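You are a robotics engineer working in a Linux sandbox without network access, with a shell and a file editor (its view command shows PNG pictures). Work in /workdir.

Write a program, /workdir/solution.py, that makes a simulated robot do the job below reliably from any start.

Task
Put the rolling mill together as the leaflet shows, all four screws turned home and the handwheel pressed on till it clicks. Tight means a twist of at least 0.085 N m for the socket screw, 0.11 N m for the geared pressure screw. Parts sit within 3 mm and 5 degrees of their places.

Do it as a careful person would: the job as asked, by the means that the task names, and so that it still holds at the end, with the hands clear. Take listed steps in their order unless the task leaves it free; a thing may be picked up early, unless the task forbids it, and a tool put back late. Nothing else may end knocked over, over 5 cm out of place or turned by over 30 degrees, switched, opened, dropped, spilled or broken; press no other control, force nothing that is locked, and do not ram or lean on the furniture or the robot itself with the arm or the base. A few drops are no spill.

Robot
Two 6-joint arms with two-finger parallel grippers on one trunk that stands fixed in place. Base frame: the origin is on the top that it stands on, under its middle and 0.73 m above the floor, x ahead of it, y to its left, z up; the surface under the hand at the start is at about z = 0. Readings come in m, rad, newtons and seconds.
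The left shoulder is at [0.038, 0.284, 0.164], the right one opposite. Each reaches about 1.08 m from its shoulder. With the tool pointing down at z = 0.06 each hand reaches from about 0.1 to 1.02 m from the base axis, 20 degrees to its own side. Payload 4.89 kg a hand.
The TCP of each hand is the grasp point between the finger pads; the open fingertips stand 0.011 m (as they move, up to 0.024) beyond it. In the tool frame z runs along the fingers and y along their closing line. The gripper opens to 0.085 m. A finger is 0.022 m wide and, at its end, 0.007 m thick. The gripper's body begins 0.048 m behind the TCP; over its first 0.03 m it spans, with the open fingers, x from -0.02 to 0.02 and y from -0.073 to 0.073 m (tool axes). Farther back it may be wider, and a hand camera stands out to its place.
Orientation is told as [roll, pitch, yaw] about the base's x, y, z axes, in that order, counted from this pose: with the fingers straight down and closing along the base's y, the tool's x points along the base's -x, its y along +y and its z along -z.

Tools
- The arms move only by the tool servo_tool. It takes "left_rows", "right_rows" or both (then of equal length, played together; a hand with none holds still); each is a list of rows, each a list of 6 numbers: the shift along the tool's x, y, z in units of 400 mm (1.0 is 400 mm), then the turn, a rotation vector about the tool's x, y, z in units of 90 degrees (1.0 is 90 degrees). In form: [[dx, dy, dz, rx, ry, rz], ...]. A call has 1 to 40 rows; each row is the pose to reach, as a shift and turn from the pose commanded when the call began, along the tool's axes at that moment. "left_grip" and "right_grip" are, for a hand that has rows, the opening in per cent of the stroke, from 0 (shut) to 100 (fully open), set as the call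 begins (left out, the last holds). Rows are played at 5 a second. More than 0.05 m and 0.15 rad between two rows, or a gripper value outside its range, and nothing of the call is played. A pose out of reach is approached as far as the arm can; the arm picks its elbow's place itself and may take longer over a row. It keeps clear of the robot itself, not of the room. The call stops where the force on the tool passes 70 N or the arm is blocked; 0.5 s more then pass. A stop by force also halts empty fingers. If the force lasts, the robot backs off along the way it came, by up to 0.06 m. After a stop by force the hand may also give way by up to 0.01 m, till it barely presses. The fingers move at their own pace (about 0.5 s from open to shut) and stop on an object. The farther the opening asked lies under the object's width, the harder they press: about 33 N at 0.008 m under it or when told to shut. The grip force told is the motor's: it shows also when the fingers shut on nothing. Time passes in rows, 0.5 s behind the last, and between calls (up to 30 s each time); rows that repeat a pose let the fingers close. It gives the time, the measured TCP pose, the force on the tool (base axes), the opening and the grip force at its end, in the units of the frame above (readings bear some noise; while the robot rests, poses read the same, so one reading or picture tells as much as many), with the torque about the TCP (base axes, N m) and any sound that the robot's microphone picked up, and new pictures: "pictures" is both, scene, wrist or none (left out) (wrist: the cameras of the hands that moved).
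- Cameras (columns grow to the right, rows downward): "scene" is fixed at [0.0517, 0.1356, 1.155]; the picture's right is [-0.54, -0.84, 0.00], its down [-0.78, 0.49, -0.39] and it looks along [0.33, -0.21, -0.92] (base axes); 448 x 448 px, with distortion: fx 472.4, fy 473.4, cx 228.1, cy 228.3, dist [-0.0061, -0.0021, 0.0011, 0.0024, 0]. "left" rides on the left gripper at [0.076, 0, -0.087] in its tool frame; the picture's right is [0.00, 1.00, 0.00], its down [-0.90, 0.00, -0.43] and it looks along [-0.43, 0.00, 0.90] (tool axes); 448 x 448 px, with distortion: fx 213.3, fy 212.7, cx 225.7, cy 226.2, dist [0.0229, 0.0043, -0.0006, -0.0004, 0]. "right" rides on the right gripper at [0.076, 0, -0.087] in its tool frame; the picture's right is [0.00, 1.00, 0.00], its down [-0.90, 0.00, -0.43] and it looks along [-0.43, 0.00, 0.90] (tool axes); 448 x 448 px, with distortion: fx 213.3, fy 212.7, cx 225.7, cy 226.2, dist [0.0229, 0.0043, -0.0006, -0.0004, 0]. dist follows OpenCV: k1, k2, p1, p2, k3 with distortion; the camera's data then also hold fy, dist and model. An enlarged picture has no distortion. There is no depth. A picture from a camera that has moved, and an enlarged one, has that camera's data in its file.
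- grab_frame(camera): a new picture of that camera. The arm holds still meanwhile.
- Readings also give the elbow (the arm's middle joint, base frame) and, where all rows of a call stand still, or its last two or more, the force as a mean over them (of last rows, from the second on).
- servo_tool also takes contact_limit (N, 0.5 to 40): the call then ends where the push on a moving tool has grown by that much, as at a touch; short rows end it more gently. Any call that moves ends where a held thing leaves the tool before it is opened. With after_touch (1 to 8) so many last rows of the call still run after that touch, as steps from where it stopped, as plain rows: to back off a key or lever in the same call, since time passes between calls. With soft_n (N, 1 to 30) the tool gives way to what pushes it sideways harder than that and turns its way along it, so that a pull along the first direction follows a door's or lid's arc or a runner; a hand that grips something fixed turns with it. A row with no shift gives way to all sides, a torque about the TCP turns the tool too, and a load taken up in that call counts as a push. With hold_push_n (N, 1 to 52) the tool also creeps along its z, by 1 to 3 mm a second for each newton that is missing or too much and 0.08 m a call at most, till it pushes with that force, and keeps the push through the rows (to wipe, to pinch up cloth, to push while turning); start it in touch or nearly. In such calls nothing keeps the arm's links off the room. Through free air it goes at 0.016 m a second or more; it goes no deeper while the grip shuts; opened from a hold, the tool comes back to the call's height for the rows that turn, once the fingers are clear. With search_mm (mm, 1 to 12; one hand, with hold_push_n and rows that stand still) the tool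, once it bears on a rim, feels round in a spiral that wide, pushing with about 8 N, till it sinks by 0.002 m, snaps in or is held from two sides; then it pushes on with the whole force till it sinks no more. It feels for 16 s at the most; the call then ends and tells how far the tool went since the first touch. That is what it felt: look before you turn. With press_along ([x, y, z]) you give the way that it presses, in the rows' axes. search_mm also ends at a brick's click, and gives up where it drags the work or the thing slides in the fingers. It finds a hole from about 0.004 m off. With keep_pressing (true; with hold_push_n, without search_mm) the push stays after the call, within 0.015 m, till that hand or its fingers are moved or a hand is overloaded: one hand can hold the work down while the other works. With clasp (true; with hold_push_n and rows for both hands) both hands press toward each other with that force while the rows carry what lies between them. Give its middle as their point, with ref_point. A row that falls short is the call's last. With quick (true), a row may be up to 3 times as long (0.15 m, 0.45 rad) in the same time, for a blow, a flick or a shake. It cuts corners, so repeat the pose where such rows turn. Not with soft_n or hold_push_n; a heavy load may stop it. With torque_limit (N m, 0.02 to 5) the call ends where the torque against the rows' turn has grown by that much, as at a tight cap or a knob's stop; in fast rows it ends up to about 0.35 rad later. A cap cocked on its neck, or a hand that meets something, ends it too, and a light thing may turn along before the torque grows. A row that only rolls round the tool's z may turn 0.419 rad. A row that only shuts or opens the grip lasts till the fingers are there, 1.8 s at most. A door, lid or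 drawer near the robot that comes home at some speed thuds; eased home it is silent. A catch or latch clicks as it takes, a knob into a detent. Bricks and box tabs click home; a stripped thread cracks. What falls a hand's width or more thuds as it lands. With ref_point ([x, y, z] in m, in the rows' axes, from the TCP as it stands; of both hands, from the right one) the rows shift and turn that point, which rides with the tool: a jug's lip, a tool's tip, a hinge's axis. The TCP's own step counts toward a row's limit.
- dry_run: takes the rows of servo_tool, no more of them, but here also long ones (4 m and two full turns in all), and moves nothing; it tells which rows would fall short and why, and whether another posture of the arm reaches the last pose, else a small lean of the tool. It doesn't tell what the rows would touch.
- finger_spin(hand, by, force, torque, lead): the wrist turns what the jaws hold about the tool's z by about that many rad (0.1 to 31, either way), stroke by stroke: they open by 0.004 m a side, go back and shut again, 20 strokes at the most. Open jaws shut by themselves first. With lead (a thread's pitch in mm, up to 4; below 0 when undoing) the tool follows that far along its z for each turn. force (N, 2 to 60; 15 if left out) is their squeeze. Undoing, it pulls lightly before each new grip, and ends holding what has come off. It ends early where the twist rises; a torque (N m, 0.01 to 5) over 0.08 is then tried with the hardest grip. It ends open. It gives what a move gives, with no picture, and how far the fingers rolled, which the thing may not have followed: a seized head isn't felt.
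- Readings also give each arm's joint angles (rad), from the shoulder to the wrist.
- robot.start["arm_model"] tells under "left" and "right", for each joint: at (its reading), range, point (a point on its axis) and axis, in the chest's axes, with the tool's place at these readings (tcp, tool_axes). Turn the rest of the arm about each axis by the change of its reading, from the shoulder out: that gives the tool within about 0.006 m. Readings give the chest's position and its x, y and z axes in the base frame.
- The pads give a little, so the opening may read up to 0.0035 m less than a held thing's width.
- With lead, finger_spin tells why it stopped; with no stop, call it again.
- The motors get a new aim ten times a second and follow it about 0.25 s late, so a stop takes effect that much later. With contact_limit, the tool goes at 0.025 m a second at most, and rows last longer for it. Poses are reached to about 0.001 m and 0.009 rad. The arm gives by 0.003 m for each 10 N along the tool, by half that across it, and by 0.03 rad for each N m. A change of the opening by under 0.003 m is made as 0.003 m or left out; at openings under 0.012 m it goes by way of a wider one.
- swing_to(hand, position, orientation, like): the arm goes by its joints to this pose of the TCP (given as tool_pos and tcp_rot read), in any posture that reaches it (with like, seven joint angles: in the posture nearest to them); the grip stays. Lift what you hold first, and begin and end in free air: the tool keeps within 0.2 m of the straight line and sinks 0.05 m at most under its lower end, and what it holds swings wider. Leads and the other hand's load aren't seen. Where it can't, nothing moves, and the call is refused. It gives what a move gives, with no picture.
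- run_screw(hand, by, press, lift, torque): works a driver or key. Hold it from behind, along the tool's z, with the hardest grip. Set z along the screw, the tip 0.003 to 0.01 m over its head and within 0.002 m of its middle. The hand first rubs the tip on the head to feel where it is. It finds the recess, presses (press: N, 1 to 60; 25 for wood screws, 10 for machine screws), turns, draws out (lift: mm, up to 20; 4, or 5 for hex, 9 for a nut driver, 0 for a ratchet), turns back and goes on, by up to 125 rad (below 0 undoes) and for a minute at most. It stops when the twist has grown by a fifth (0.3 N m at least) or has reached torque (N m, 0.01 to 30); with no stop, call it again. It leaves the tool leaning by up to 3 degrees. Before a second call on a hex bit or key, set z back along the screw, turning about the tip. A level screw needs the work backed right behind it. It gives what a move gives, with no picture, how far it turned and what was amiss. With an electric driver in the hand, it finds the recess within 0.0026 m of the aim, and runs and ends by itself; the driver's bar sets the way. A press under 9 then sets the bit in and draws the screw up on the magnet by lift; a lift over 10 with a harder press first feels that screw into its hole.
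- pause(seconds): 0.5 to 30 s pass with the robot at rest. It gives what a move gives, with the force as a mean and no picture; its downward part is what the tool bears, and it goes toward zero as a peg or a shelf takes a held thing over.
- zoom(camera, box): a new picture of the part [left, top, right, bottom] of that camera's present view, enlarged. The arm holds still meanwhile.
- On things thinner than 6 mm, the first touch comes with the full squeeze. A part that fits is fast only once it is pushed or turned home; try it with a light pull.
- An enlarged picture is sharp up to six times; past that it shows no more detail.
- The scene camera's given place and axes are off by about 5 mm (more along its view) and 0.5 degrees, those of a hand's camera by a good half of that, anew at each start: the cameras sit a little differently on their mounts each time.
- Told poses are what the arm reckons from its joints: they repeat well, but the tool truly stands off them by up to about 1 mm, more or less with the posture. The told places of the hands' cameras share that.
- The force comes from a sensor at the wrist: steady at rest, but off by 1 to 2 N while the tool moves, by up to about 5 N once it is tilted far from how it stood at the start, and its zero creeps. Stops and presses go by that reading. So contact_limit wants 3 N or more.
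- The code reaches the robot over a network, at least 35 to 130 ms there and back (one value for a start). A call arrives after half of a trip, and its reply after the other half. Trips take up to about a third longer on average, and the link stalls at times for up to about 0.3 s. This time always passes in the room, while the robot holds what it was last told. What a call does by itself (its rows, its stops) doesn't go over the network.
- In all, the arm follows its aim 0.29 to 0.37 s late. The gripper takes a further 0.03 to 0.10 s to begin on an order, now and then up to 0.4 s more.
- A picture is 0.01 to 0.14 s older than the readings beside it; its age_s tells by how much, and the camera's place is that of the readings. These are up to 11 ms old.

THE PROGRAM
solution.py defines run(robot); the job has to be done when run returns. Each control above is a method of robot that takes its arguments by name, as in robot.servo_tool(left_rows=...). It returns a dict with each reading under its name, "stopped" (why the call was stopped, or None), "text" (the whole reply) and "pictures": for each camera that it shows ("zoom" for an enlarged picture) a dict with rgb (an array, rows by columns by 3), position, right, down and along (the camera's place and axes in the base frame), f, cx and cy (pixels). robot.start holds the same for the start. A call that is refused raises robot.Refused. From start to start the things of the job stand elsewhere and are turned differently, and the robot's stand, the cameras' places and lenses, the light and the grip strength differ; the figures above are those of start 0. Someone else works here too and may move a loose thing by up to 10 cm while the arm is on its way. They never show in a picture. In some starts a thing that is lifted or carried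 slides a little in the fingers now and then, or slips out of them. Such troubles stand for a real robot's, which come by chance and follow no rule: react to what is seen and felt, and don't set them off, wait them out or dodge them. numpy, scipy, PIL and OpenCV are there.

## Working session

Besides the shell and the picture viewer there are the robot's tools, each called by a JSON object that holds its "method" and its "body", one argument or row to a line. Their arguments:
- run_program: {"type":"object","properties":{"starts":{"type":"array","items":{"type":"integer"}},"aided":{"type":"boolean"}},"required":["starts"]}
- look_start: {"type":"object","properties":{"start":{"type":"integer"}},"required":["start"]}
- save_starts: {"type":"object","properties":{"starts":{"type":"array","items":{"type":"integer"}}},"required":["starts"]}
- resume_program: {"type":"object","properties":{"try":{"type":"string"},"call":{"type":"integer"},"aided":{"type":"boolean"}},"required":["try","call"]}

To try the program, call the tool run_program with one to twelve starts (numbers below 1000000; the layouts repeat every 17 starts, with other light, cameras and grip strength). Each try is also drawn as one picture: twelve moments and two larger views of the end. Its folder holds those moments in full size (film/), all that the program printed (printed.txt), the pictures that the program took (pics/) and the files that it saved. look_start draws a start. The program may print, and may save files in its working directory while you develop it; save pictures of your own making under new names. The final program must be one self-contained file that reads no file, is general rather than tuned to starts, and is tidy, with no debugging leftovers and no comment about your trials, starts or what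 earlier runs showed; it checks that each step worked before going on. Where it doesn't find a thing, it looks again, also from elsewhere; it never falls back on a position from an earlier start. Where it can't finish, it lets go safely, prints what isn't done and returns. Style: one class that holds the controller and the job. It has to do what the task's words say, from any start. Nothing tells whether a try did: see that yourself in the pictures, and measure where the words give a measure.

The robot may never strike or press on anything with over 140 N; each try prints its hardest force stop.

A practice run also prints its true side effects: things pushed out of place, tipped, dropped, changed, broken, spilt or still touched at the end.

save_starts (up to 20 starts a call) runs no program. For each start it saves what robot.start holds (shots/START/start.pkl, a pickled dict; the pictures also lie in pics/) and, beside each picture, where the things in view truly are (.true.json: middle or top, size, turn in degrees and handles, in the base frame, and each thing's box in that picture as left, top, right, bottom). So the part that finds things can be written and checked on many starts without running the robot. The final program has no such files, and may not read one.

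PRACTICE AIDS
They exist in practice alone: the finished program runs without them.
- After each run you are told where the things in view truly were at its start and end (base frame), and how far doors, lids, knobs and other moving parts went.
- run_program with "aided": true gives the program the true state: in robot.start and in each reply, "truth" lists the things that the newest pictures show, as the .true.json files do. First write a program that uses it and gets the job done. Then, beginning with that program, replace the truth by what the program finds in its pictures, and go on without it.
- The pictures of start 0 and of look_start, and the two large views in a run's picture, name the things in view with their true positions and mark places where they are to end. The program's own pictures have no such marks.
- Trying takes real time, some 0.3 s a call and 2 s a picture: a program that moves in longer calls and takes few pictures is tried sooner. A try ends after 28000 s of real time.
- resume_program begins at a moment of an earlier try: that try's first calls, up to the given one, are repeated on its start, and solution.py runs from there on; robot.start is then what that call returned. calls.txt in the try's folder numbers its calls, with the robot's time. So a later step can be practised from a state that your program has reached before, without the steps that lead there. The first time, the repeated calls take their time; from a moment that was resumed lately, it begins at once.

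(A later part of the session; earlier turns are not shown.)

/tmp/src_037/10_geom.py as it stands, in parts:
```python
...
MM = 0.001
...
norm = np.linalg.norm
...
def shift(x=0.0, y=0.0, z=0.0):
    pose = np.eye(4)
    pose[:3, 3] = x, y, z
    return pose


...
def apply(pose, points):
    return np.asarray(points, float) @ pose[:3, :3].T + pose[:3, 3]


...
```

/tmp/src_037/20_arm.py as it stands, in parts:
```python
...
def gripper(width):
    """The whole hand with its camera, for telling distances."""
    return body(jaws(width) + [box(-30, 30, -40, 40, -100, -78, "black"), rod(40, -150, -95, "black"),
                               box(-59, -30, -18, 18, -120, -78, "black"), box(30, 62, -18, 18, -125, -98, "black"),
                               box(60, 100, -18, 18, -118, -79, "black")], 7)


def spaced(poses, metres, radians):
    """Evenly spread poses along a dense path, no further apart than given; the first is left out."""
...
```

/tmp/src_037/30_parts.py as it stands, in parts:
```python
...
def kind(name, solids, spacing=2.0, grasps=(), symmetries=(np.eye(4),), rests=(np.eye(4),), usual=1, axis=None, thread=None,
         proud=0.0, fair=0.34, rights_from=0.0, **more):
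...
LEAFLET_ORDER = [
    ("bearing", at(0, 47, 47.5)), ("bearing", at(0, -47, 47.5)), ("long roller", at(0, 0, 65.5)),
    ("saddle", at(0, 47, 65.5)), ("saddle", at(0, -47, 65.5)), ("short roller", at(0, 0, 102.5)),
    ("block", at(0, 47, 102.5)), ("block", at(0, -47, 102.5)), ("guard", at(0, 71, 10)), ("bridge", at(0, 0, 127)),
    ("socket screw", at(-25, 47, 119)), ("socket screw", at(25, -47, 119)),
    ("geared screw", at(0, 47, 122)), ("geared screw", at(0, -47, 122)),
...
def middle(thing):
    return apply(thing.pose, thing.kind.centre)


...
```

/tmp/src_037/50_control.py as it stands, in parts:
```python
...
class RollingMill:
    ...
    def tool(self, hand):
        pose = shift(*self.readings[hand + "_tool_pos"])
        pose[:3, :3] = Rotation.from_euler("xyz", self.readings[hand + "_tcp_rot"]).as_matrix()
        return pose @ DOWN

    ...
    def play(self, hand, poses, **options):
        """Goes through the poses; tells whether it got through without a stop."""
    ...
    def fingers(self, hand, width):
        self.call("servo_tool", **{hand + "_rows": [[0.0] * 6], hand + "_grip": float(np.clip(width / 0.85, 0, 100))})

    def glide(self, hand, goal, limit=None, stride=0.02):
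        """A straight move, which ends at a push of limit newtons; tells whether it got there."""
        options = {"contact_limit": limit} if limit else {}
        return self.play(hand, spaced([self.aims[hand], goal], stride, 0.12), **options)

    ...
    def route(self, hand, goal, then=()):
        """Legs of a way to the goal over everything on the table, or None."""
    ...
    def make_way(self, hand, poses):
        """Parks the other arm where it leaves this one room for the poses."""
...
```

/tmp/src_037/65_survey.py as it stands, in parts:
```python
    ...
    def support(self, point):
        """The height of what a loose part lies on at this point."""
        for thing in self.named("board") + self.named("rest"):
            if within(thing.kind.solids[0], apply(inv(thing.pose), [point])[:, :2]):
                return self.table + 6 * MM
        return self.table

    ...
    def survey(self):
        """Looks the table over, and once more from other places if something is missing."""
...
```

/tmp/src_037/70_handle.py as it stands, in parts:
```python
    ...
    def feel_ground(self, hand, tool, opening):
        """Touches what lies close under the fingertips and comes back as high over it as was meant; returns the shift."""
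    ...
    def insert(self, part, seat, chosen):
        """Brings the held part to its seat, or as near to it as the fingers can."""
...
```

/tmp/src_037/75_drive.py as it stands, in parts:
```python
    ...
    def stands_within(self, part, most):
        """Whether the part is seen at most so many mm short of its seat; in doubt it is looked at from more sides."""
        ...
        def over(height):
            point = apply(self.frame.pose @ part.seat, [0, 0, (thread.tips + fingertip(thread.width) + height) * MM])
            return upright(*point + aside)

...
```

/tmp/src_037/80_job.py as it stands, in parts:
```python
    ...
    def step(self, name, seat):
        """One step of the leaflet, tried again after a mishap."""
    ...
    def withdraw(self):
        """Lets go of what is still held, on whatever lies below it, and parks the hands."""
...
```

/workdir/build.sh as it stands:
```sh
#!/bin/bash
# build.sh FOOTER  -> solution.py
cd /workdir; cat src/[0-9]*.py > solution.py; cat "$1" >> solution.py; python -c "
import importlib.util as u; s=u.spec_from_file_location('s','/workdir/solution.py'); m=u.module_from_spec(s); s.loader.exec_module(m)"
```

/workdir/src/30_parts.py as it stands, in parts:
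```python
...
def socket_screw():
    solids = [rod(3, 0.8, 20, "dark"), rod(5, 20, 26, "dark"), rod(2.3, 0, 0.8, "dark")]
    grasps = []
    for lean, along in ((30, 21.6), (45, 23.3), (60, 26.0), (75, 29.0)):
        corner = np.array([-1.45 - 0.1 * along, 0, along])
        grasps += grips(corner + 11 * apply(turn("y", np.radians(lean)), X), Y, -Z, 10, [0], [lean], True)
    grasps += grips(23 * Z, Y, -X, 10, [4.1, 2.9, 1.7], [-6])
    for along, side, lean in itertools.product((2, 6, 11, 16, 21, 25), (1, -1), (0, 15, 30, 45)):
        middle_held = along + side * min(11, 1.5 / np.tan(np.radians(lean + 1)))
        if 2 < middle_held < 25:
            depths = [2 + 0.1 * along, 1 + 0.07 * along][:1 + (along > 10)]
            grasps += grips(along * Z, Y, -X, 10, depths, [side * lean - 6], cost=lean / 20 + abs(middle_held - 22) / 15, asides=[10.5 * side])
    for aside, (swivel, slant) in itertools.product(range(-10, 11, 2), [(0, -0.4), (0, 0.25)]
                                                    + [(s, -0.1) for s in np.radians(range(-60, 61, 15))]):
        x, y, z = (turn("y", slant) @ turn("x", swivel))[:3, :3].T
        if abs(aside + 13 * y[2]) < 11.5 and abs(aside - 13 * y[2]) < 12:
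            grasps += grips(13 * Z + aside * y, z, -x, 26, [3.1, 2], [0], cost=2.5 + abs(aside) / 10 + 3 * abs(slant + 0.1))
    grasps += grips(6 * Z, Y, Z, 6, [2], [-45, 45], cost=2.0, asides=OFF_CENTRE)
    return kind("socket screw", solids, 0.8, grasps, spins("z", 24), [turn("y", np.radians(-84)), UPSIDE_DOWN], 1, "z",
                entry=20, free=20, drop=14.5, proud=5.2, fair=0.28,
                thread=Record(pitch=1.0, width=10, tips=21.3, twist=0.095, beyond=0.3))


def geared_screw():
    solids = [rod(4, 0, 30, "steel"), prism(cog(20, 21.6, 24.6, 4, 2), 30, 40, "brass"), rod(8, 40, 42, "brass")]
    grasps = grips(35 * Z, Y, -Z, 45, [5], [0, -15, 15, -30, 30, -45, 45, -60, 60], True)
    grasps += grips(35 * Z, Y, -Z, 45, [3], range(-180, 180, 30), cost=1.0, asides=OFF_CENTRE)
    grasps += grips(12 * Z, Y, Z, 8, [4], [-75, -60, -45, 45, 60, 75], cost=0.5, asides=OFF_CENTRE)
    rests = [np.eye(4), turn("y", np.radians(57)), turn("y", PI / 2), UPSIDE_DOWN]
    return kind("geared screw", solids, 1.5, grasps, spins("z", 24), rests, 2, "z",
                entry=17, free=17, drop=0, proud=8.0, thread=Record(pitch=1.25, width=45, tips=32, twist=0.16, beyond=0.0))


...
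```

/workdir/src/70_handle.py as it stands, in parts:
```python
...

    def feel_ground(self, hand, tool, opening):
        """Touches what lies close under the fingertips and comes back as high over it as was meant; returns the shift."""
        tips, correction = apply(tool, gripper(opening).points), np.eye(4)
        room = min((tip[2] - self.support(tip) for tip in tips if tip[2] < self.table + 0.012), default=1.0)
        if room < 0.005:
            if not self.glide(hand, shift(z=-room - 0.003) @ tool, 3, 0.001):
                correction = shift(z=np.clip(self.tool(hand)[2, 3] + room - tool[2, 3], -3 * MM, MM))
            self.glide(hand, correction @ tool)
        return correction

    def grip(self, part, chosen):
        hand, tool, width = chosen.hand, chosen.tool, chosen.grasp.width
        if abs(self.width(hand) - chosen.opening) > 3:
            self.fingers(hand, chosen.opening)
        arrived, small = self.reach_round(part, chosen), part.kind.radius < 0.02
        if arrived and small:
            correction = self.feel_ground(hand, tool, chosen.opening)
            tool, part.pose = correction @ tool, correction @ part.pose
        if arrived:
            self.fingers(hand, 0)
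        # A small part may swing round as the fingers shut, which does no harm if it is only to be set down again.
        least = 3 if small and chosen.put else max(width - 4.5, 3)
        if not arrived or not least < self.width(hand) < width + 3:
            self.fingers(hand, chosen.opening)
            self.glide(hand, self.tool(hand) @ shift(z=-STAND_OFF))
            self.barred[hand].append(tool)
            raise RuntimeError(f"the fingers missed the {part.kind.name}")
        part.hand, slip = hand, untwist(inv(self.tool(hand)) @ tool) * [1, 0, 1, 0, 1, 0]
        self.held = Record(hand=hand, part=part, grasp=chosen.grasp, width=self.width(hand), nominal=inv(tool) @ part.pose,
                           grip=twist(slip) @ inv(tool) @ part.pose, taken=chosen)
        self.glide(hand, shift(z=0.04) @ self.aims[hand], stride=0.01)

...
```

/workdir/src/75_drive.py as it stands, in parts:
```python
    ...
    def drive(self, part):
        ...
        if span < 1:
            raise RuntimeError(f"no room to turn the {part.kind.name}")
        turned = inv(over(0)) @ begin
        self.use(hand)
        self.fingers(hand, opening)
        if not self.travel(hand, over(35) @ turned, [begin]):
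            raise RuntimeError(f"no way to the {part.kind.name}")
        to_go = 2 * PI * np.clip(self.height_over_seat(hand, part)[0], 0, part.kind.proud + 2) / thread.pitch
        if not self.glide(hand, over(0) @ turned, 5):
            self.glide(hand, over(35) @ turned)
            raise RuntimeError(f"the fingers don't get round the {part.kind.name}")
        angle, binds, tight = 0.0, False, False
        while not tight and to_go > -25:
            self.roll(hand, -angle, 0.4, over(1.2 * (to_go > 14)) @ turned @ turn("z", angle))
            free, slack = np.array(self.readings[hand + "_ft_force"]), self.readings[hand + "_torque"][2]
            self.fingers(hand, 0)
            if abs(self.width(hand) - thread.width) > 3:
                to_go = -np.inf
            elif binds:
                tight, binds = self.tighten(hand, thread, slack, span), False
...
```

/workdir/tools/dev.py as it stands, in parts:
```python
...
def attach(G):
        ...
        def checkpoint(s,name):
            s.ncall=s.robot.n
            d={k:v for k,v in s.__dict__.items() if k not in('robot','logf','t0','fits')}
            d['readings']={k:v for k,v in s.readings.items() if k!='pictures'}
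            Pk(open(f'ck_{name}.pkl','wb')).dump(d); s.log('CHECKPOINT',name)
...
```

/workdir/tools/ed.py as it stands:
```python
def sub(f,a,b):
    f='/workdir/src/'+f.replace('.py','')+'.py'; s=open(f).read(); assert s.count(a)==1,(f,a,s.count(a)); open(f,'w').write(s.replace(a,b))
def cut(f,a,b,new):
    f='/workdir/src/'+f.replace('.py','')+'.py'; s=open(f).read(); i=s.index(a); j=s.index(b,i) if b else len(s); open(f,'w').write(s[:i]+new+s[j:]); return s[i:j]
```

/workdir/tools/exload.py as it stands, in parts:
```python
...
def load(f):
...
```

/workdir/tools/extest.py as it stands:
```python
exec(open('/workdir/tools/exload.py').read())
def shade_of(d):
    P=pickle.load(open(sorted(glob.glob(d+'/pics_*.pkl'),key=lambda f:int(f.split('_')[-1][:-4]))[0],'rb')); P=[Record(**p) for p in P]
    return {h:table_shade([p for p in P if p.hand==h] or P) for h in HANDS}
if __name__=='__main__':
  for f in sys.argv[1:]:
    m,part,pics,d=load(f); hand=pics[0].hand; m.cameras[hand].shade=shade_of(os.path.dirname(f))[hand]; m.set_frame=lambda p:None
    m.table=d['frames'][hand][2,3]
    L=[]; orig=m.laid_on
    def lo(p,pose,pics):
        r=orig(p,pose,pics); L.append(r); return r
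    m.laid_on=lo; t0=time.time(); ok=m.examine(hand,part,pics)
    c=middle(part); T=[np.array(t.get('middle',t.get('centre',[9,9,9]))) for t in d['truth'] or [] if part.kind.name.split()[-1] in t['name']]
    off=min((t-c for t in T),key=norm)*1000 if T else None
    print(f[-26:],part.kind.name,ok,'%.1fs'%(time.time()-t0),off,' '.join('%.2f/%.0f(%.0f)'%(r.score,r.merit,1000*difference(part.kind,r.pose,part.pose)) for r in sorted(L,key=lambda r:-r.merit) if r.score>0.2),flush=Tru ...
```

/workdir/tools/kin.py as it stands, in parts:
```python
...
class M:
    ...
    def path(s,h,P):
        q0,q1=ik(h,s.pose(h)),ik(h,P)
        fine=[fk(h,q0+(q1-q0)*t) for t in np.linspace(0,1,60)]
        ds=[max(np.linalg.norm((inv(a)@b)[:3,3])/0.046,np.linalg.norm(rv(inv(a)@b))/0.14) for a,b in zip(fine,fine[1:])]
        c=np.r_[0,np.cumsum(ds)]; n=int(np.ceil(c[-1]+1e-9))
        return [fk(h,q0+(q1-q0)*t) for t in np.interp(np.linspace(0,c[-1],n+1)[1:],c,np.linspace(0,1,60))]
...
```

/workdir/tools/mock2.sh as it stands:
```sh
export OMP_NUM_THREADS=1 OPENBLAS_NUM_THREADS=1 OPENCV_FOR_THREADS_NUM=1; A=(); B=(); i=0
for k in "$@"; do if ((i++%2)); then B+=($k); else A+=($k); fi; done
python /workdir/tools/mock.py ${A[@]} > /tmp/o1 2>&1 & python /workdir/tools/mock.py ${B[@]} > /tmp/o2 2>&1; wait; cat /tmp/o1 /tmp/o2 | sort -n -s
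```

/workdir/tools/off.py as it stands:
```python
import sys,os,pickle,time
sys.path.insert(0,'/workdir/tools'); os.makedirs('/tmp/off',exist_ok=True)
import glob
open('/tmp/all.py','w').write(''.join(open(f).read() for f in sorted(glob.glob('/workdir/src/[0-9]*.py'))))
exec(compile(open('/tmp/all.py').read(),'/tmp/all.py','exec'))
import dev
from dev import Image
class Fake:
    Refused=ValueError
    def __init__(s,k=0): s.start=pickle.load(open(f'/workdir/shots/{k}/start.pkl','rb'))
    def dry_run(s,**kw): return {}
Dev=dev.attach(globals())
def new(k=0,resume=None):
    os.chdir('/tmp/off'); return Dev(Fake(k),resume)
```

```bash
cd /workdir && python - <<'E'
import sys; sys.path.insert(0,'tools')
from ed import *
sub('70_handle','''    def feel_ground(self, hand, tool, opening):
        """Touches what lies close under the fingertips and comes back as high over it as was meant; returns the shift."""
        tips, correction = apply(tool, gripper(opening).points), np.eye(4)
        room = min((tip[2] - self.support(tip) for tip in tips if tip[2] < self.table + 0.012), default=1.0)
        if room < 0.005:
            if not self.glide(hand, shift(z=-room - 0.003) @ tool, 3, 0.001):
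                correction = shift(z=np.clip(self.tool(hand)[2, 3] + room - tool[2, 3], -3 * MM, MM))
            self.glide(hand, correction @ tool)
        return correction
''','''    def feel_ground(self, hand, tool, room):
        """Touches what should lie so far under the fingertips and comes back as high over it; returns the shift."""
        correction = np.eye(4)
        if room < 0.005:
            if not self.glide(hand, shift(z=-room - 0.004) @ tool, 3, 0.001):
                correction = shift(z=np.clip(self.tool(hand)[2, 3] + room - tool[2, 3], -3 * MM, MM))
            self.glide(hand, correction @ tool)
        return correction
''')
sub('70_handle','''            correction = self.feel_ground(hand, tool, chosen.opening)
''','''            low = [tip for tip in apply(tool, gripper(chosen.opening).points) if tip[2] < self.table + 0.012]
            correction = self.feel_ground(hand, tool, min((tip[2] - self.support(tip) for tip in low), default=1.0))
''')
sub('75_drive','''        if not self.glide(hand, over(0) @ turned, 5):
            self.glide(hand, over(35) @ turned)
            raise RuntimeError(f"the fingers don't get round the {part.kind.name}")
''','''        if not self.glide(hand, over(1.5) @ turned, 5):
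            self.glide(hand, over(35) @ turned)
            raise RuntimeError(f"the fingers don't get round the {part.kind.name}")
        aside += self.feel_ground(hand, over(0) @ turned, (thread.tips - thread.floor) * MM)[:3, 3]
''')
sub('30_parts','width=10, tips=21.3, twist','width=10, tips=21.2, floor=20, twist')
sub('30_parts','width=45, tips=32, twist','width=45, tips=32, floor=17, twist')
E
cat > foot/drops.py <<'E'


def run(robot):
    import sys, traceback, json, os
    sys.path.insert(0, '/workdir/tools')
    import dev
    cfg = json.load(open('/workdir/tools/cfg.json'))
    rng = np.random.default_rng(int(os.getcwd().split('start')[-1]))
    todo = {n: rng.uniform(0.08, 0.95) for n in cfg['drop']}

    class Probe(dev.attach(globals())):
        def travel(s, hand, goal, then=()):
            if s.held and s.held.hand == hand and s.held.part.kind.name in todo:
                s.make_way(hand, [goal, *then])
                legs = s.route(hand, goal, then)
                if legs:
                    share = todo.pop(s.held.part.kind.name)
                    poses = [p for leg in legs for p in spaced(leg, 0.044, 0.13) + [leg[-1]]][:-1]
                    run_ = np.cumsum([0] + [norm((a - b)[:3, 3]) for a, b in zip(poses, poses[1:])])
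                    n = max(1, int(np.searchsorted(run_, share * run_[-1])))
                    s.play(hand, poses[:n])
                    s.log('FORCED', s.held.part.kind.name, '%.2f' % share, middle(s.held.part) * 1000)
                    s.fingers(hand, min(s.held.width + 14, 85)); s.fingers(hand, 0)
                    s.play(hand, poses[n:n + 6] or poses[-1:])
            return super().travel(hand, goal, then)

        def drive(s, part):
            return super().drive(part)

    m = Probe(robot, cfg.get('ck'))
    bad = []
    if not cfg.get('ck'):
        m.survey(); m.next = 0; m.checkpoint('0')
    for k in [k for k in cfg['steps'] if k >= m.next]:
        try:
            m.log('STEP', k, LEAFLET_ORDER[k][0])
            if k in (12, 13):
                m.fasten = lambda part: m.log('STANDS', m.stands_within(part, 14))
            m.step(*LEAFLET_ORDER[k])
        except Exception as e:
            traceback.print_exc(file=m.logf); m.log('FAILED', k, e); bad.append(k)
            if m.held:
                m.withdraw()
        m.__dict__.pop('fasten', None)
        m.next = k + 1; m.checkpoint(str(k + 1))
    m.withdraw(); m.log('DONE'); print('failed', bad, 'troubles', getattr(m, 'troubles', 0))
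E
echo '{"drop":["long roller","short roller","saddle","guard","bridge","geared screw","tee","wheel"],"steps":[0,1,2,3,4,5,8,9,10,12,14,15]}' > tools/cfg.json; ./build.sh foot/drops.py && bash tools/mock2.sh 5
```

```text
5 36s t728 bea:r bea:r lon:r sad:r sad:r sho:r blo:r blo:r*r gua:r bri:r*r soc:r soc:r*r gea:r gea:r tee:r*r whe:r
```

{"method": "run_program", "body": {
  "starts": [48,57,58,52],
  "aided": true
}}

```text
start 48: the program ran to its end; ended at 2435 s after 1859 calls; force stops 0; side effects: mill wheel was dropped, not set down; mill guard was dropped, not set down; mill bridge was dropped, not set down; mill driven was dropped, not set down; mill tee was dropped, not set down; mill adjuster0 was dropped, not set down; picture: runs/038_start48/film.png
truly, at the start (base frame, m): bronze bearing middle [0.282, -0.051, 0.009], turned 172.0 degrees; bronze bearing middle [0.414, 0.316, 0.009], turned -135.0 degrees; white nylon saddle middle [0.523, 0.253, 0.019], turned -80.0 degrees; white nylon saddle middle [0.416, 0.227, 0.019], turned -46.0 degrees; black pressure block middle [0.456, 0.054, 0.009], turned 14.0 degrees; black pressure block middle [0.352, 0.109, 0.009], turned -42.0 degrees; long roller middle [0.192, 0.102, 0.031], turned 170.0 degrees; short roller middle [0.265, 0.1, 0.031], turned 170.0 degrees; red gear guard middle [0.642, 0.206, 0.059], turned 136.0 degrees; blue bridge middle [0.361, -0.43, 0.026], turned -130.0 degrees; geared tee handle middle [0.489, -0.11, 0.021], turned -178.0 degrees; socket screw middle [0.496, -0.327, 0.01], turned -118.0 degrees; socket screw middle [0.191, -0.262, 0.004], turned -137.0 degrees; geared pressure screw middle [0.089, -0.269, 0.021], turned 35.0 degrees; geared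 pressure screw middle [0.229, -0.454, 0.014], turned -88.0 degrees; black handwheel middle [0.481, -0.28, 0.053], turned 0.0 degrees
truly, at the end (base frame, m): bronze bearing middle [0.378, -0.126, 0.057], turned 90.0 degrees; bronze bearing middle [0.378, -0.033, 0.057], turned 90.0 degrees; white nylon saddle middle [0.378, -0.126, 0.085], turned -90.0 degrees; white nylon saddle middle [0.378, -0.033, 0.085], turned -90.0 degrees; black pressure block middle [0.456, 0.054, 0.009], turned 14.0 degrees; black pressure block middle [0.352, 0.109, 0.009], turned -42.0 degrees; long roller middle [0.218, 0.067, 0.042], turned -11.0 degrees; short roller middle [0.263, 0.102, 0.031], turned -11.0 degrees; red gear guard middle [0.378, -0.009, 0.071], turned -90.0 degrees; blue bridge middle [0.378, -0.08, 0.147], turned -90.0 degrees; geared tee handle middle [0.377, -0.08, 0.172], turned 90.0 degrees; socket screw middle [0.496, -0.327, 0.01], turned -118.0 degrees; geared pressure screw middle [0.378, -0.033, 0.151], turned 16.0 degrees; geared pressure screw middle [0.229, -0.454, 0.014], turned -88.0 degrees; black handwheel middle [0.428, -0.157, 0.047], turned 0.0 degrees; pearl thumb nut middle [0.298, 0.48, 0.121], turned -90.0 degrees
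failed [2, 5, 15] troubles 29

start 57: the program did not end by itself; ended at 1352 s after 1454 calls; force stops 0; side effects: scrap dish was pushed out of place; picture: runs/038_start57/film.png
truly, at the start (base frame, m): bronze bearing middle [0.39, -0.127, 0.009], turned -31.0 degrees; bronze bearing middle [0.544, -0.046, 0.009], turned -16.0 degrees; white nylon saddle middle [0.623, -0.13, 0.019], turned -134.0 degrees; white nylon saddle middle [0.509, -0.265, 0.019], turned 17.0 degrees; black pressure block middle [0.241, -0.436, 0.009], turned -138.0 degrees; black pressure block middle [0.207, -0.297, 0.009], turned 5.0 degrees; long roller middle [0.223, -0.146, 0.031], turned 174.0 degrees; short roller middle [0.295, -0.143, 0.031], turned 174.0 degrees; red gear guard middle [0.451, -0.196, 0.059], turned -129.0 degrees; blue bridge middle [0.18, -0.622, 0.02], turned -154.0 degrees; geared tee handle middle [0.332, -0.756, 0.027], turned -126.0 degrees; socket screw middle [0.187, -0.394, 0.004], turned 153.0 degrees; socket screw middle [0.282, -0.634, 0.01], turned -112.0 degrees; geared pressure screw middle [0.195, -0.742, 0.021], turned -75.0 degrees; geared pressure screw middle [0.475, -0.507, 0.027], turned -64.0 degrees; black handwheel middle [0.481, -0.58, 0.053], turned 0.0 degrees
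truly, at the end (base frame, m): bronze bearing middle [0.378, -0.427, 0.057], turned -90.0 degrees; bronze bearing middle [0.378, -0.333, 0.057], turned -90.0 degrees; white nylon saddle middle [0.623, -0.13, 0.019], turned -134.0 degrees; white nylon saddle middle [0.509, -0.265, 0.019], turned 17.0 degrees; black pressure block middle [0.241, -0.436, 0.009], turned -138.0 degrees; black pressure block middle [0.207, -0.297, 0.009], turned 5.0 degrees; long roller middle [0.307, 0.021, 0.018], turned -8.0 degrees; short roller middle [0.295, -0.143, 0.031], turned 174.0 degrees; red gear guard middle [0.451, -0.196, 0.059], turned -129.0 degrees; blue bridge middle [0.18, -0.622, 0.02], turned -154.0 degrees; geared tee handle middle [0.332, -0.756, 0.027], turned -126.0 degrees; socket screw middle [0.187, -0.394, 0.004], turned 153.0 degrees; socket screw middle [0.282, -0.634, 0.01], turned -112.0 degrees; geared pressure screw middle [0.195, -0.742, 0.021], turned -75.0 degrees; geared pressure screw middle [0.475, -0.507, 0.027], turned -64.0 degrees; black handwheel middle [0.481, -0.58, 0.053], turned 0.0 degrees

start 58: the program ran to its end; ended at 2261 s after 1848 calls; force stops 0; side effects: mill guard was dropped, not set down; mill adjuster1 was dropped, not set down; mill driven was dropped, not set down; mill tee was dropped, not set down; picture: runs/038_start58/film.png
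truly, at the start (base frame, m): bronze bearing middle [0.461, 0.126, 0.009], turned 15.0 degrees; bronze bearing middle [0.547, 0.246, 0.009], turned -6.0 degrees; white nylon saddle middle [0.431, 0.351, 0.019], turned -98.0 degrees; white nylon saddle middle [0.627, 0.116, 0.019], turned -63.0 degrees; black pressure block middle [0.098, 0.064, 0.009], turned -161.0 degrees; black pressure block middle [0.213, -0.105, 0.009], turned 101.0 degrees; long roller middle [0.305, 0.147, 0.031], turned -168.0 degrees; short roller middle [0.374, 0.173, 0.031], turned -168.0 degrees; red gear guard middle [0.615, 0.253, 0.059], turned 61.0 degrees; blue bridge middle [0.474, -0.149, 0.029], turned 169.0 degrees; geared tee handle middle [0.392, -0.458, 0.027], turned 127.0 degrees; socket screw middle [0.181, -0.378, 0.004], turned -128.0 degrees; socket screw middle [0.473, -0.317, 0.01], turned -38.0 degrees; geared pressure screw middle [0.08, -0.164, 0.021], turned -122.0 degrees; geared pressure screw middle [0.346, -0.282, 0.027], turned 143.0 degrees; black handwheel middle [0.481, -0.28, 0.053], turned 0.0 degrees
truly, at the end (base frame, m): bronze bearing middle [0.378, -0.033, 0.057], turned 90.0 degrees; bronze bearing middle [0.378, -0.126, 0.057], turned -90.0 degrees; white nylon saddle middle [0.378, -0.126, 0.085], turned -90.0 degrees; white nylon saddle middle [0.378, -0.033, 0.085], turned -90.0 degrees; black pressure block middle [0.098, 0.064, 0.009], turned -161.0 degrees; black pressure block middle [0.213, -0.105, 0.009], turned 101.0 degrees; long roller middle [0.35, 0.122, 0.042], turned -162.0 degrees; short roller middle [0.374, 0.173, 0.031], turned -168.0 degrees; red gear guard middle [0.378, -0.009, 0.071], turned -90.0 degrees; blue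 bridge middle [0.378, -0.08, 0.119], turned 90.0 degrees; geared tee handle middle [0.378, -0.087, 0.16], turned -86.0 degrees; socket screw middle [0.473, -0.316, 0.01], turned 25.0 degrees; geared pressure screw middle [0.08, -0.164, 0.021], turned -122.0 degrees; geared pressure screw middle [0.378, -0.033, 0.135], turned -141.0 degrees; black handwheel middle [0.276, -0.157, 0.047], turned -180.0 degrees; yellow hex key middle [0.479, -0.426, 0.064], turned -90.0 degrees
failed [2, 5, 14, 15] troubles 37

start 52: the program ran to its end; ended at 1576 s after 1193 calls; force stops 0; side effects: mill bridge was dropped, not set down; mill tee was dropped, not set down; mill idler was dropped, not set down; mill adjuster0 was dropped, not set down; mill driven was dropped, not set down; picture: runs/038_start52/film.png
truly, at the start (base frame, m): bronze bearing middle [0.481, -0.404, 0.009], turned -176.0 degrees; bronze bearing middle [0.467, -0.323, 0.009], turned 108.0 degrees; white nylon saddle middle [0.452, -0.197, 0.019], turned 108.0 degrees; white nylon saddle middle [0.695, -0.239, 0.019], turned -116.0 degrees; black pressure block middle [0.273, -0.42, 0.009], turned -162.0 degrees; black pressure block middle [0.162, -0.53, 0.009], turned -102.0 degrees; long roller middle [0.198, -0.24, 0.031], turned 154.0 degrees; short roller middle [0.268, -0.262, 0.031], turned 154.0 degrees; red gear guard middle [0.468, -0.547, 0.059], turned -170.0 degrees; blue bridge middle [0.303, -0.654, 0.034], turned -117.0 degrees; geared tee handle middle [0.416, -0.877, 0.025], turned -180.0 degrees; socket screw middle [0.458, -0.609, 0.008], turned 44.0 degrees; socket screw middle [0.198, -0.85, 0.004], turned -103.0 degrees; geared pressure screw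 middle [0.165, -0.641, 0.021], turned -103.0 degrees; geared pressure screw middle [0.24, -0.537, 0.021], turned 149.0 degrees; black handwheel middle [0.481, -0.68, 0.053], turned 0.0 degrees
truly, at the end (base frame, m): bronze bearing middle [0.378, -0.432, 0.057], turned 90.0 degrees; bronze bearing middle [0.378, -0.527, 0.057], turned 90.0 degrees; white nylon saddle middle [0.378, -0.432, 0.085], turned 90.0 degrees; white nylon saddle middle [0.378, -0.527, 0.085], turned 90.0 degrees; black pressure block middle [0.273, -0.42, 0.009], turned -162.0 degrees; black pressure block middle [0.162, -0.53, 0.009], turned -102.0 degrees; long roller middle [0.378, -0.484, 0.066], turned 0.0 degrees; short roller middle [0.378, -0.474, 0.103], turned 0.0 degrees; red gear guard middle [0.378, -0.41, 0.071], turned -90.0 degrees; blue bridge middle [0.378, -0.48, 0.147], turned -90.0 degrees; geared tee handle middle [0.379, -0.479, 0.172], turned -90.0 degrees; socket screw middle [0.458, -0.609, 0.008], turned -25.0 degrees; socket screw middle [0.353, -0.433, 0.132], turned -11.0 degrees; geared pressure screw middle [0.184, -0.651, 0.014], turned -107.0 degrees; geared pressure screw middle [0.378, -0.433, 0.151], turned 157.0 degrees; black handwheel middle [0.378, -0.554, 0.066], turned -180.0 degrees
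failed [] troubles 12
```

```bash
cd /workdir; for s in 48 57 58 52; do echo == $s; grep -E "FORCED|TROUBLE|SEARCH|FAILED|DONE|STEP" runs/038_start$s/log.txt | cut -c1-130 | sed 's/ t[0-9]* / /' | awk '{k=$0; sub(/^\[[^]]*\]/,"",k); if(k!=p) print; p=k}' | grep -v "slipped out" | head -64; done; tail -3 runs/038_start57/log.txt | cut -c1-200; cat runs/038_start57/printed.txt | tail -5
```

```text
== 48
[60 r115] STEP 0 bearing
[109 r203] STEP 1 bearing
[156 r314] STEP 2 long roller
[173 r347] FORCED long roller 0.42 [255.54  59.82 164.55]
[177 r355] SEARCH long roller [377.65 -84.8  171.41] true off [-160.65  148.8  -129.41]
[347 r689] TROUBLE the fingers find no hold on the long roller
[402 r806] TROUBLE the long roller is not where it was
[403 r809] SEARCH long roller [189.99   0.16  41.4 ] true off [27.01 64.84  0.6 ]
[468 r909] TROUBLE the long roller is not where it was
[469 r914] SEARCH long roller [217.83 104.42  41.78] true off [ -0.83 -38.42   0.22]
[590 r1145] TROUBLE the fingers find no hold on the long roller
[600 r1160] TROUBLE the long roller is not where it was
[601 r1163] SEARCH long roller [217.17 105.81  41.14] true off [ -0.17 -39.81   0.86]
[659 r1267] TROUBLE the long roller is not where it was
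[660 r1270] SEARCH long roller [217.67 105.9   42.17] true off [ -0.67 -39.9   -0.17]
[779 r1490] TROUBLE the fingers find no hold on the long roller
[779 r1490] FAILED 2 the fingers find no hold on the long roller
[779 r1490] STEP 3 saddle
[794 r1530] FORCED saddle 0.53 [484.08 121.93 229.8 ]
[797 r1535] SEARCH saddle [442.79  46.52 229.9 ] true off [  44.21   76.48 -210.9 ]
[852 r1661] STEP 4 saddle
[881 r1739] STEP 5 short roller
[898 r1779] TROUBLE the fingers find no hold on the short roller
[1017 r1977] FAILED 5 the fingers find no hold on the short roller
[1017 r1977] STEP 8 guard
[1036 r2024] FORCED guard 0.68 [482.81  74.96 248.71]
[1039 r2028] SEARCH guard [414.62  19.64 227.41] true off [ 121.38  138.36 -214.41]
[1122 r2159] STEP 9 bridge
[1140 r2187] FORCED bridge 0.65 [ 414.64 -237.09  177.11]
[1144 r2193] SEARCH bridge [378.2  -79.75 171.11] true off [  57.8  -158.25 -131.11]
[1226 r2402] STEP 10 socket screw
[1316 r2615] STEP 12 geared screw
[1331 r2647] FORCED geared screw 0.83 [372.34 -75.23 237.01]
[1335 r2653] SEARCH geared screw [377.21 -34.22 176.21] true off [-24.21   1.22 -44.21]
[1414 r2796] STEP 14 tee
[1431 r2832] FORCED tee 0.59 [ 463.61 -100.47  231.81]
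[1434 r2837] SEARCH tee [412.34 -86.1  231.81] true off [  44.66  -22.9  -210.81]
[1479 r2988] STEP 15 wheel
[1495 r3015] FORCED wheel 0.54 [ 406.36 -214.44  175.12]
[1499 r3021] SEARCH wheel [ 379.08 -191.3    66.05] true off [ 27.92 -22.7  -13.05]
[1562 r3100] TROUBLE the wheel is not on its seat
[1563 r3102] SEARCH wheel [ 378.35 -155.38   65.97] true off [-58.35  -1.62 -18.97]
[1631 r3201] TROUBLE the wheel is not on its seat
[1632 r3203] SEARCH wheel [ 378.07 -156.43   67.65] true off [-24.07  -0.57 -20.65]
[1721 r3333] TROUBLE the wheel has not clicked on
[1734 r3348] TROUBLE the wheel is not on its seat
[1735 r3350] SEARCH wheel [ 377.55 -156.43   66.62] true off [  0.45   2.43 -20.62]
[1779 r3410] TROUBLE the fingers missed the wheel
[1790 r3430] TROUBLE the wheel is not where it was
[1791 r3432] SEARCH wheel [ 377.54 -154.37   45.7 ] true off [ -7.54 -10.63   0.3 ]
[1854 r3519] TROUBLE the wheel is not on its seat
[1854 r3519] FAILED 15 the wheel is not on its seat
[1859 r3526] DONE
== 57
[60 r116] STEP 0 bearing
[84 r164] SEARCH bearing [543.89 -44.67  52.14] true off [ -2.89  -2.33 -43.14]
[141 r250] STEP 1 bearing
[150 r262] TROUBLE the bearing is not where it was
[151 r265] SEARCH bearing [ 390.97 -127.98   12.14] true off [-0.97  0.98 -3.14]
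[248 r458] STEP 2 long roller
[268 r495] FORCED long roller 0.68 [566.69  31.37 375.03]
[271 r500] SEARCH long roller [ 518.34 -202.44  287.1 ] true off [-223.34   59.44 -256.1 ]
[492 r836] TROUBLE the long roller is not to be found
[493 r838] SEARCH long roller [ 518.34 -202.44  287.1 ] true off [-223.34   59.44 -256.1 ]
[708 r1138] TROUBLE the long roller is not to be found
[708 r1138] FAILED 2 the long roller is not to be found
[708 r1138] STEP 3 saddle
[708 r1138] SEARCH long roller [ 518.34 -202.44  287.1 ] true off [-223.34   59.44 -256.1 ]
[914 r1460] TROUBLE the long roller is not to be found
[915 r1462] SEARCH long roller [ 518.34 -202.44  287.1 ] true off [-223.34   59.44 -256.1 ]
[1129 r1842] TROUBLE the long roller is not to be found
[1129 r1842] FAILED 3 the long roller is not to be found
[1129 r1842] STEP 4 saddle
[1129 r1842] SEARCH long roller [ 518.34 -202.44  287.1 ] true off [-223.34   59.44 -256.1 ]
[1333 r2122] TROUBLE the long roller is not to be found
[1334 r2125] SEARCH long roller [ 518.34 -202.44  287.1 ] true off [-223.34   59.44 -256.1 ]
== 58
[118 r235] STEP 0 bearing
[169 r350] STEP 1 bearing
[215 r458] STEP 2 long roller
[231 r482] FORCED long roller 0.35 [326.44 112.26 171.23]
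[235 r488] SEARCH long roller [378.33 -85.32 172.73] true off [ -27.33  207.32 -130.73]
[363 r721] TROUBLE the fingers find no hold on the long roller
[468 r886] FAILED 2 the fingers find no hold on the long roller
[468 r886] STEP 3 saddle
[482 r910] FORCED saddle 0.29 [626.89 116.35 228.12]
[485 r917] SEARCH saddle [562.51  58.54 230.72] true off [  64.49   58.46 -211.72]
[539 r1009] STEP 4 saddle
[565 r1064] STEP 5 short roller
[581 r1087] TROUBLE the fingers find no hold on the short roller
[700 r1269] FAILED 5 the fingers find no hold on the short roller
[700 r1269] STEP 8 guard
[715 r1299] FORCED guard 0.26 [600.08 221.99 200.62]
[718 r1303] SEARCH guard [543.03 132.92 204.12] true off [  55.97   89.08 -145.12]
[778 r1444] TROUBLE the guard does not go in
[815 r1540] STEP 9 bridge
[834 r1586] FORCED bridge 0.82 [ 408.03 -102.58  173.78]
[838 r1594] SEARCH bridge [378.12 -80.89 172.28] true off [ 139.88  -44.11 -155.28]
[991 r2004] STEP 10 socket screw
[1076 r2188] STEP 12 geared screw
[1103 r2248] FORCED geared screw 0.20 [ 346.43 -282.34  161.11]
[1107 r2253] SEARCH geared screw [249.68 -63.39 175.48] true off [103.32  30.39 -43.48]
[1195 r2473] STEP 14 tee
[1213 r2506] FORCED tee 0.35 [ 421.59 -386.25  174.17]
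[1217 r2511] SEARCH tee [ 411.24 -152.59  198.47] true off [   9.76 -233.41 -171.47]
[1281 r2619] TROUBLE the tee is not on its seat
[1281 r2619] SEARCH tee [378.66 -79.74 173.4 ] true off [ -0.66  -0.26 -13.4 ]
[1324 r2765] TROUBLE the fingers find no hold on the tee
[1414 r3016] FAILED 14 the fingers find no hold on the tee
[1414 r3016] STEP 15 wheel
[1430 r3043] FORCED wheel 0.20 [ 481.55 -280.54  155.61]
[1434 r3049] SEARCH wheel [ 422.45 -226.17  172.34] true off [  62.55  -53.83 -119.34]
[1516 r3153] TROUBLE the wheel has not clicked on
[1529 r3168] TROUBLE the wheel is not on its seat
[1530 r3169] SEARCH wheel [ 378.19 -156.01   65.83] true off [ 26.81   5.01 -18.83]
[1613 r3280] TROUBLE the wheel has not clicked on
[1626 r3293] TROUBLE the wheel is not on its seat
[1627 r3295] SEARCH wheel [ 378.46 -156.18   65.64] true off [ 26.54   2.18 -19.64]
[1714 r3416] TROUBLE the wheel is not on its seat
[1715 r3418] SEARCH wheel [ 378.97 -156.36   67.5 ] true off [  5.03  -0.64 -20.5 ]
[1780 r3496] TROUBLE the wheel is not on its seat
[1781 r3498] SEARCH wheel [ 378.46 -155.88   67.73] true off [ 19.54  -1.12 -20.73]
[1844 r3571] TROUBLE the wheel is not on its seat
[1844 r3571] FAILED 15 the wheel is not on its seat
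[1848 r3574] DONE
== 52
[119 r239] STEP 0 bearing
[147 r301] TROUBLE the fingers missed the bearing
[176 r374] STEP 1 bearing
[183 r387] TROUBLE the bearing is not where it was
[184 r390] SEARCH bearing [ 467.7  -322.44    9.13] true off [-73.7   52.44  -0.13]
[246 r506] STEP 2 long roller
[263 r534] FORCED long roller 0.62 [ 313.92 -343.09  172.26]
[267 r541] SEARCH long roller [ 377.46 -485.34  171.79] true off [ -63.46  141.34 -153.79]
[314 r636] STEP 3 saddle
[329 r663] FORCED saddle 0.53 [ 446.68 -280.48  167.63]
[333 r670] SEARCH saddle [ 378.   -432.65  169.63] true off [  68.    151.65 -150.63]
[405 r814] STEP 4 saddle
[437 r880] SEARCH saddle [ 413.59 -367.24  228.93] true off [ -35.59  -65.76 -143.93]
[538 r1084] STEP 5 short roller
[554 r1112] FORCED short roller 0.58 [ 322.82 -321.31  161.79]
[558 r1119] SEARCH short roller [ 378.42 -474.32  170.88] true off [  -0.42  -10.68 -104.88]
[608 r1199] SEARCH short roller [ 325.34 -316.41   59.58] true off [-21.34   5.41 -41.58]
[662 r1297] STEP 8 guard
[678 r1324] FORCED guard 0.09 [ 467.37 -545.9   131.73]
[681 r1329] SEARCH guard [ 446.99 -504.79  206.33] true off [  21.01  -41.21 -147.33]
[726 r1463] STEP 9 bridge
[743 r1496] FORCED bridge 0.56 [ 348.36 -583.5   230.03]
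[747 r1505] SEARCH bridge [ 367.75 -532.43  230.03] true off [ -19.75  -53.57 -201.03]
[836 r1747] STEP 10 socket screw
[939 r2049] STEP 12 geared screw
[955 r2083] SEARCH geared screw [ 208.14 -627.97  232.14] true off [ -24.14  -23.03 -218.14]
[1010 r2166] STEP 14 tee
[1030 r2206] FORCED tee 0.43 [ 438.28 -776.95  195.51]
[1034 r2212] SEARCH tee [ 423.5 -584.7  216.3] true off [  15.5 -177.3 -189.3]
[1092 r2392] STEP 15 wheel
[1118 r2434] FORCED wheel 0.09 [ 481.   -679.44  124.34]
[1122 r2441] SEARCH wheel [ 434.77 -631.91  168.19] true off [  46.23  -48.09 -115.19]
[1193 r2552] DONE
[1438 t1346 r2243]  travel right [ 380. -600.  450.] True err [ 0.1   0.4   1.1  -0.17 -0.29 -0.12]
[1440 t1349 r2246]  travel left [500. 200. 450.] True err [ 0.5  -0.6   0.6  -0.4  -0.11 -0.11]
[1448 t1352 r2252]  travel left [300. 220. 450.] True err [-0.2   0.    0.4   0.11 -0.06 -0.11]
```

```bash
cd /workdir
grep -E "examined|FORCED|STEP" runs/038_start48/log.txt | sed -n '/STEP 2/,/STEP 3/p' | cut -c1-200 | head -14; echo; grep -E "examined|FORCED|STEP|\] grip|height|put down" runs/038_start58/log.txt | sed -n '/STEP 9/,/STEP 10/p' | cut -c1-210; cat tools/exshow.py tools/why2.py tools/exload.py; ls runs/038_start48/ex_0[12]*
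```

```text
[156 t198 r314] STEP 2 long roller
[166 t210 r333] examined long roller True [192.24 103.08  31.13] up [-0.2   0.    0.98] true off [-0.24 -1.08 -0.13] 0.54/128(0) 0.54/127(6) 0.42/75(323) 0.42/75(323)
[173 t222 r347] FORCED long roller 0.42 [255.54  59.82 164.55]
[198 t254 r397] examined long roller False [377.65 -84.13  66.82] up [-0.22 -0.    0.98] true off [-160.65  148.13  -24.82] 0.24/-1(4) 0.00/-4(115) 0.00/-9(323) 0.18/-19(320)
[228 t286 r450] examined long roller True [216.51  65.6   40.79] up [-0.13  0.01  0.99] true off [ 0.49 -1.6   1.21] 0.55/129(0) 0.55/128(11) 0.54/126(4) 0.44/81(323)
[236 t292 r462] examined long roller True [216.72  65.48  40.91] up [-0.13  0.01  0.99] true off [ 0.28 -1.48  1.09] 0.57/138(0) 0.56/136(5) 0.55/131(3) 0.44/84(324)
[246 t300 r475] examined long roller True [216.81  65.59  41.01] up [-0.2   0.    0.98] true off [ 0.19 -1.59  0.99] 0.52/117(0) 0.52/117(8) 0.52/116(13) 0.52/116(4)
[287 t362 r556] examined long roller True [216.69  64.33  41.21] up [-0.23  0.01  0.97] true off [0.31 0.67 0.79] 0.56/127(0) 0.56/125(6) 0.44/79(324) 0.43/74(324)
[304 t391 r595] examined long roller True [216.53  64.49  41.68] up [-0.26  0.    0.97] true off [0.47 0.51 0.32] 0.56/126(0) 0.44/79(324) 0.43/78(324) 0.28/14(18)
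[322 t418 r632] examined long roller True [217.32  65.17  41.9 ] up [-0.01  0.    1.  ] true off [-0.32 -0.17  0.1 ] 0.55/106(0) 0.59/99(324) 0.58/98(324) 0.17/-20(52)
[339 t442 r666] examined long roller True [217.21  65.26  42.36] up [-0.01  0.    1.  ] true off [-0.21 -0.26 -0.36] 0.55/107(0) 0.59/99(324) 0.16/-34(44) 0.05/-68(299)
[359 t470 r706] examined long roller True [217.36  65.62  42.21] up [0.02 0.01 1.  ] true off [-0.36 -0.62 -0.21] 0.48/104(1) 0.40/69(6) 0.37/53(324) 0.37/50(324)
[367 t477 r719] examined long roller True [217.    65.37  42.26] up [0. 0. 1.] true off [-0.   -0.37 -0.26] 0.51/107(0) 0.50/106(1) 0.39/57(322) 0.39/57(322)
[384 t505 r757] examined long roller True [216.71  64.94  41.4 ] up [-0.01  0.    1.  ] true off [0.29 0.06 0.6 ] 0.56/122(0) 0.42/72(324) 0.18/-18(51) 0.16/-31(49)

[815 t901 r1540] STEP 9 bridge
[827 t916 r1567] examined bridge True [ 474.76 -149.16   29.77] up [-0.    0.16  0.99] true off [-0.76  0.16 -0.77] 0.77/405(0) 0.77/405(0) 0.00/-157(300) 0.00/-172(342)
[827 t916 r1567] grip bridge left cost 0.09 open 52 tool z [-0.16  0.03 -0.99] at [ 475.5  -149.3    34.45]
[834 t930 r1586] FORCED bridge 0.82 [ 408.03 -102.58  173.78]
[859 t982 r1686] examined bridge False [378.47 -80.08 135.78] up [ 0. -0.  1.] true off [ 139.53  -44.92 -118.78] 0.28/22(342) 0.24/-2(2) 0.00/-62(284) 0.00/-71(363)
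[889 t1012 r1749] examined bridge True [ 518.76 -126.6    18.19] up [-0.66  0.   -0.75] true off [-0.76  1.6  -1.19] 0.61/287(2) 0.61/287(2) 0.59/275(338) 0.59/275(338)
[898 t1022 r1769] examined bridge True [ 510.48 -141.11   38.87] up [-0.64  0.    0.77] true off [  7.52  16.11 -21.87] 0.63/296(0) 0.63/296(0) 0.61/285(340) 0.61/285(340)
[904 t1031 r1786] examined bridge True [ 518.43 -126.38   18.19] up [-0.66  0.   -0.75] true off [-0.43  1.38 -1.19] 0.59/392(2) 0.58/383(338) 0.58/383(338) 0.58/383(338)
[910 t1040 r1801] examined bridge True [ 510.5  -141.17   38.6 ] up [ 0.64 -0.    0.77] true off [  7.5   16.17 -21.6 ] 0.58/510(0) 0.58/510(0) 0.58/496(340) 0.58/496(340)
[916 t1049 r1817] examined bridge True [ 518.38 -126.56   18.19] up [-0.66 -0.   -0.75] true off [-0.38  1.56 -1.19] 0.57/607(2) 0.56/596(338) 0.56/596(338) 0.56/596(338)
[922 t1059 r1834] examined bridge True [ 510.44 -141.24   38.47] up [ 0.64 -0.    0.77] true off [  7.56  16.24 -21.47] 0.57/721(0) 0.57/721(0) 0.57/711(340) 0.57/711(340)
[928 t1069 r1850] examined bridge True [ 518.67 -126.37   18.19] up [-0.66 -0.   -0.75] true off [-0.67  1.37 -1.19] 0.58/857(2) 0.57/853(338) 0.57/852(338) 0.57/852(338)
[934 t1080 r1868] examined bridge True [ 510.45 -141.19   38.41] up [ 0.64 -0.    0.77] true off [  7.55  16.19 -21.41] 0.57/976(0) 0.57/976(0) 0.57/961(340) 0.57/961(340)
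[940 t1092 r1887] examined bridge True [ 518.43 -126.2    18.19] up [-0.66  0.   -0.75] true off [-0.43  1.2  -1.19] 0.58/1101(2) 0.58/1101(2) 0.57/1090(338) 0.57/1090(338)
[946 t1105 r1906] examined bridge True [ 510.63 -141.32   38.43] up [-0.64  0.    0.77] true off [  7.37  16.32 -21.43] 0.57/1206(0) 0.57/1206(0) 0.57/1196(340) 0.57/1196(340)
[952 t1116 r1925] examined bridge True [ 518.54 -126.45   18.19] up [-0.66 -0.   -0.75] true off [-0.54  1.45 -1.19] 0.58/1341(2) 0.58/1341(2) 0.57/1327(338) 0.57/1327(338)
[965 t1139 r1952] examined bridge True [ 510.94 -141.46   39.35] up [0.64 0.   0.77] true off [  7.06  16.46 -22.35] 0.62/246(0) 0.62/246(0) 0.57/226(340) 0.57/226(340)
[971 t1147 r1964] examined bridge True [ 510.59 -141.93   39.07] up [0.64 0.   0.77] true off [  7.41  16.93 -22.07] 0.64/412(0) 0.64/411(0) 0.63/403(340) 0.63/403(340)
[971 t1147 r1965] grip bridge left cost 0.76 open 52 tool z [ 0.3   0.57 -0.77] at [ 509.19 -144.62   42.72]
[991 t1175 r2004] height bridge [0.97 0.61] true off [ -0.8    0.85 -28.54]
[991 t1175 r2004] STEP 10 socket screw
_n=__name__; __name__='x'; exec(open('/workdir/tools/extest.py').read())
def over(kd,pose,pic,txt=''):
    im=pic.rgb.copy()
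    if pose is not None:
        i=showing(kd.shape,pose,pic)
        for x,y in project(pic,apply(pose,kd.shape.points[i])): cv2.circle(im,(int(x*16),int(y*16)),16,(255,0,255),-1,cv2.LINE_AA,4)
    cv2.putText(im,txt,(4,20),0,0.7,(255,255,0),2); return im
rows=[]
for f in sys.argv[1:]:
    m,part,pics,d=load(f); hand=pics[0].hand; m.cameras[hand].shade=shade_of(os.path.dirname(f))[hand]; m.table=d['frames'][hand][2,3]
    m.examine(hand,part,pics); m.cover(part,pics)
    rows.append(np.hstack([over(part.kind,None,p) for p in pics[-2:]]+[over(part.kind,part.pose,p) for p in pics[-2:]]))
Image.fromarray(np.vstack(rows)).resize((1400,350*len(rows))).save('/tmp/ex.png')
exec(open('/workdir/tools/exload.py').read())
import collections
def limit(m,part,hand,tool,w):
    q=joints(hand,tool,0.04)
    if q is None: return -1,'ik'
    sp=posture(hand,q)[1]; mv=gather([(gripper(round(w)),tool)]); R=[(m.wall-sp[:,0].max()-ARM_RADIUS,'arm-wall'),(sp[:,2].min()-ARM_RADIUS,'arm-table'),(m.wall-mv.points[:,0].max(),'wall'),(mv.points[:,2].min()+.001-m.table,'table')]
    for n,b in [('trunk',TRUNK)]+[(t.kind.name,gather([(t.kind.bulk,t.pose)])) for t in m.things if t is not part and t.state!='lost' and norm(middle(t)-tool[:3,3])<0.5]:
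        R+=[(distances(b,sp).min()-ARM_RADIUS,'arm-'+n),(gap(mv,b,0.01),n)]
    return min(R)
def setup(f):
    m,part,pics,d=load(f); hand=pics[0].hand; m.cameras[hand].shade=d['shade'][hand]; m.wall=0.745
    m.outline=np.array([[0.0,-1],[0.75,-1],[0.75,1],[0,1.]])
    for h in HANDS: m.aims[h]=PARKING[h][0]
    m.examine(hand,part,pics); return m,part,hand
if __name__=='__main__':
  for f in sys.argv[1:]:
    m,part,hand=setup(f); R=[]; pose=levelled(part.kind,part.pose); print(m.table,middle(part),[(t.kind.name,(middle(t)*1000).round(1)) for t in m.things if t.kind.name in('board','wheel')])
    for g in part.kind.grasps:
        for s in part.kind.symmetries:
            tool=pose@s@g.pose
            if tool[2,2]<-0.3 and joints(hand,tool,0.1) is not None and apply(tool, gripper(g.width).points)[:, 2].min() > m.support(middle(part)) and len(R)<1500:
                r=min(limit(m,part,hand,tool@shift(z=-d),w) for d,w in ((0,g.width+7),(0,g.width),(0.04,g.width+7))); R.append((round(float(r[0])*1000,1),r[1],tool[:3,2].round(2).tolist(),g.width,round(g.cost,1)))
    print(len(R),collections.Counter(r[1] for r in R).most_common(4))
    for r in sorted(R,reverse=True)[:5]: print('   ',r)
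    t=time.time(); c=m.choose(part,[s for n,s in LEAFLET_ORDER if n==part.kind.name][-1],hand); print('%.0fs'%(time.time()-t),c and (c.hand,round(c.cost,2),c.grasp.width,c.tool[:3,2].round(2),bool(c.put)))
exec(open('/workdir/tools/off.py').read())
def load(f):
    d=pickle.load(open(f,'rb')); m=RollingMill(Fake(0))
    for n,p,st in d['things']: m.add(clutter(*n) if isinstance(n,tuple) else KINDS[n],p,st)
    m.frame=[t for t in m.things if 'frame' in t.kind.name][0]; m.table=d['table']; m.shade=d['shade']
    for h,p in d['frames'].items(): m.cameras[h].frame=p
    pics=[]
    for q in d['pics']:
        p=Record(**q); p.tones=cv2.GaussianBlur(np.log(p.rgb.astype(np.float32)+25.0),(0,0),0.7); pics.append(p)
    return m,m.things[d['part']],pics,d
runs/038_start48/ex_0119.pkl
runs/038_start48/ex_0137.pkl
runs/038_start48/ex_0166.pkl
runs/038_start48/ex_0198.pkl
runs/038_start48/ex_0228.pkl
runs/038_start48/ex_0236.pkl
runs/038_start48/ex_0246.pkl
runs/038_start48/ex_0287.pkl
```

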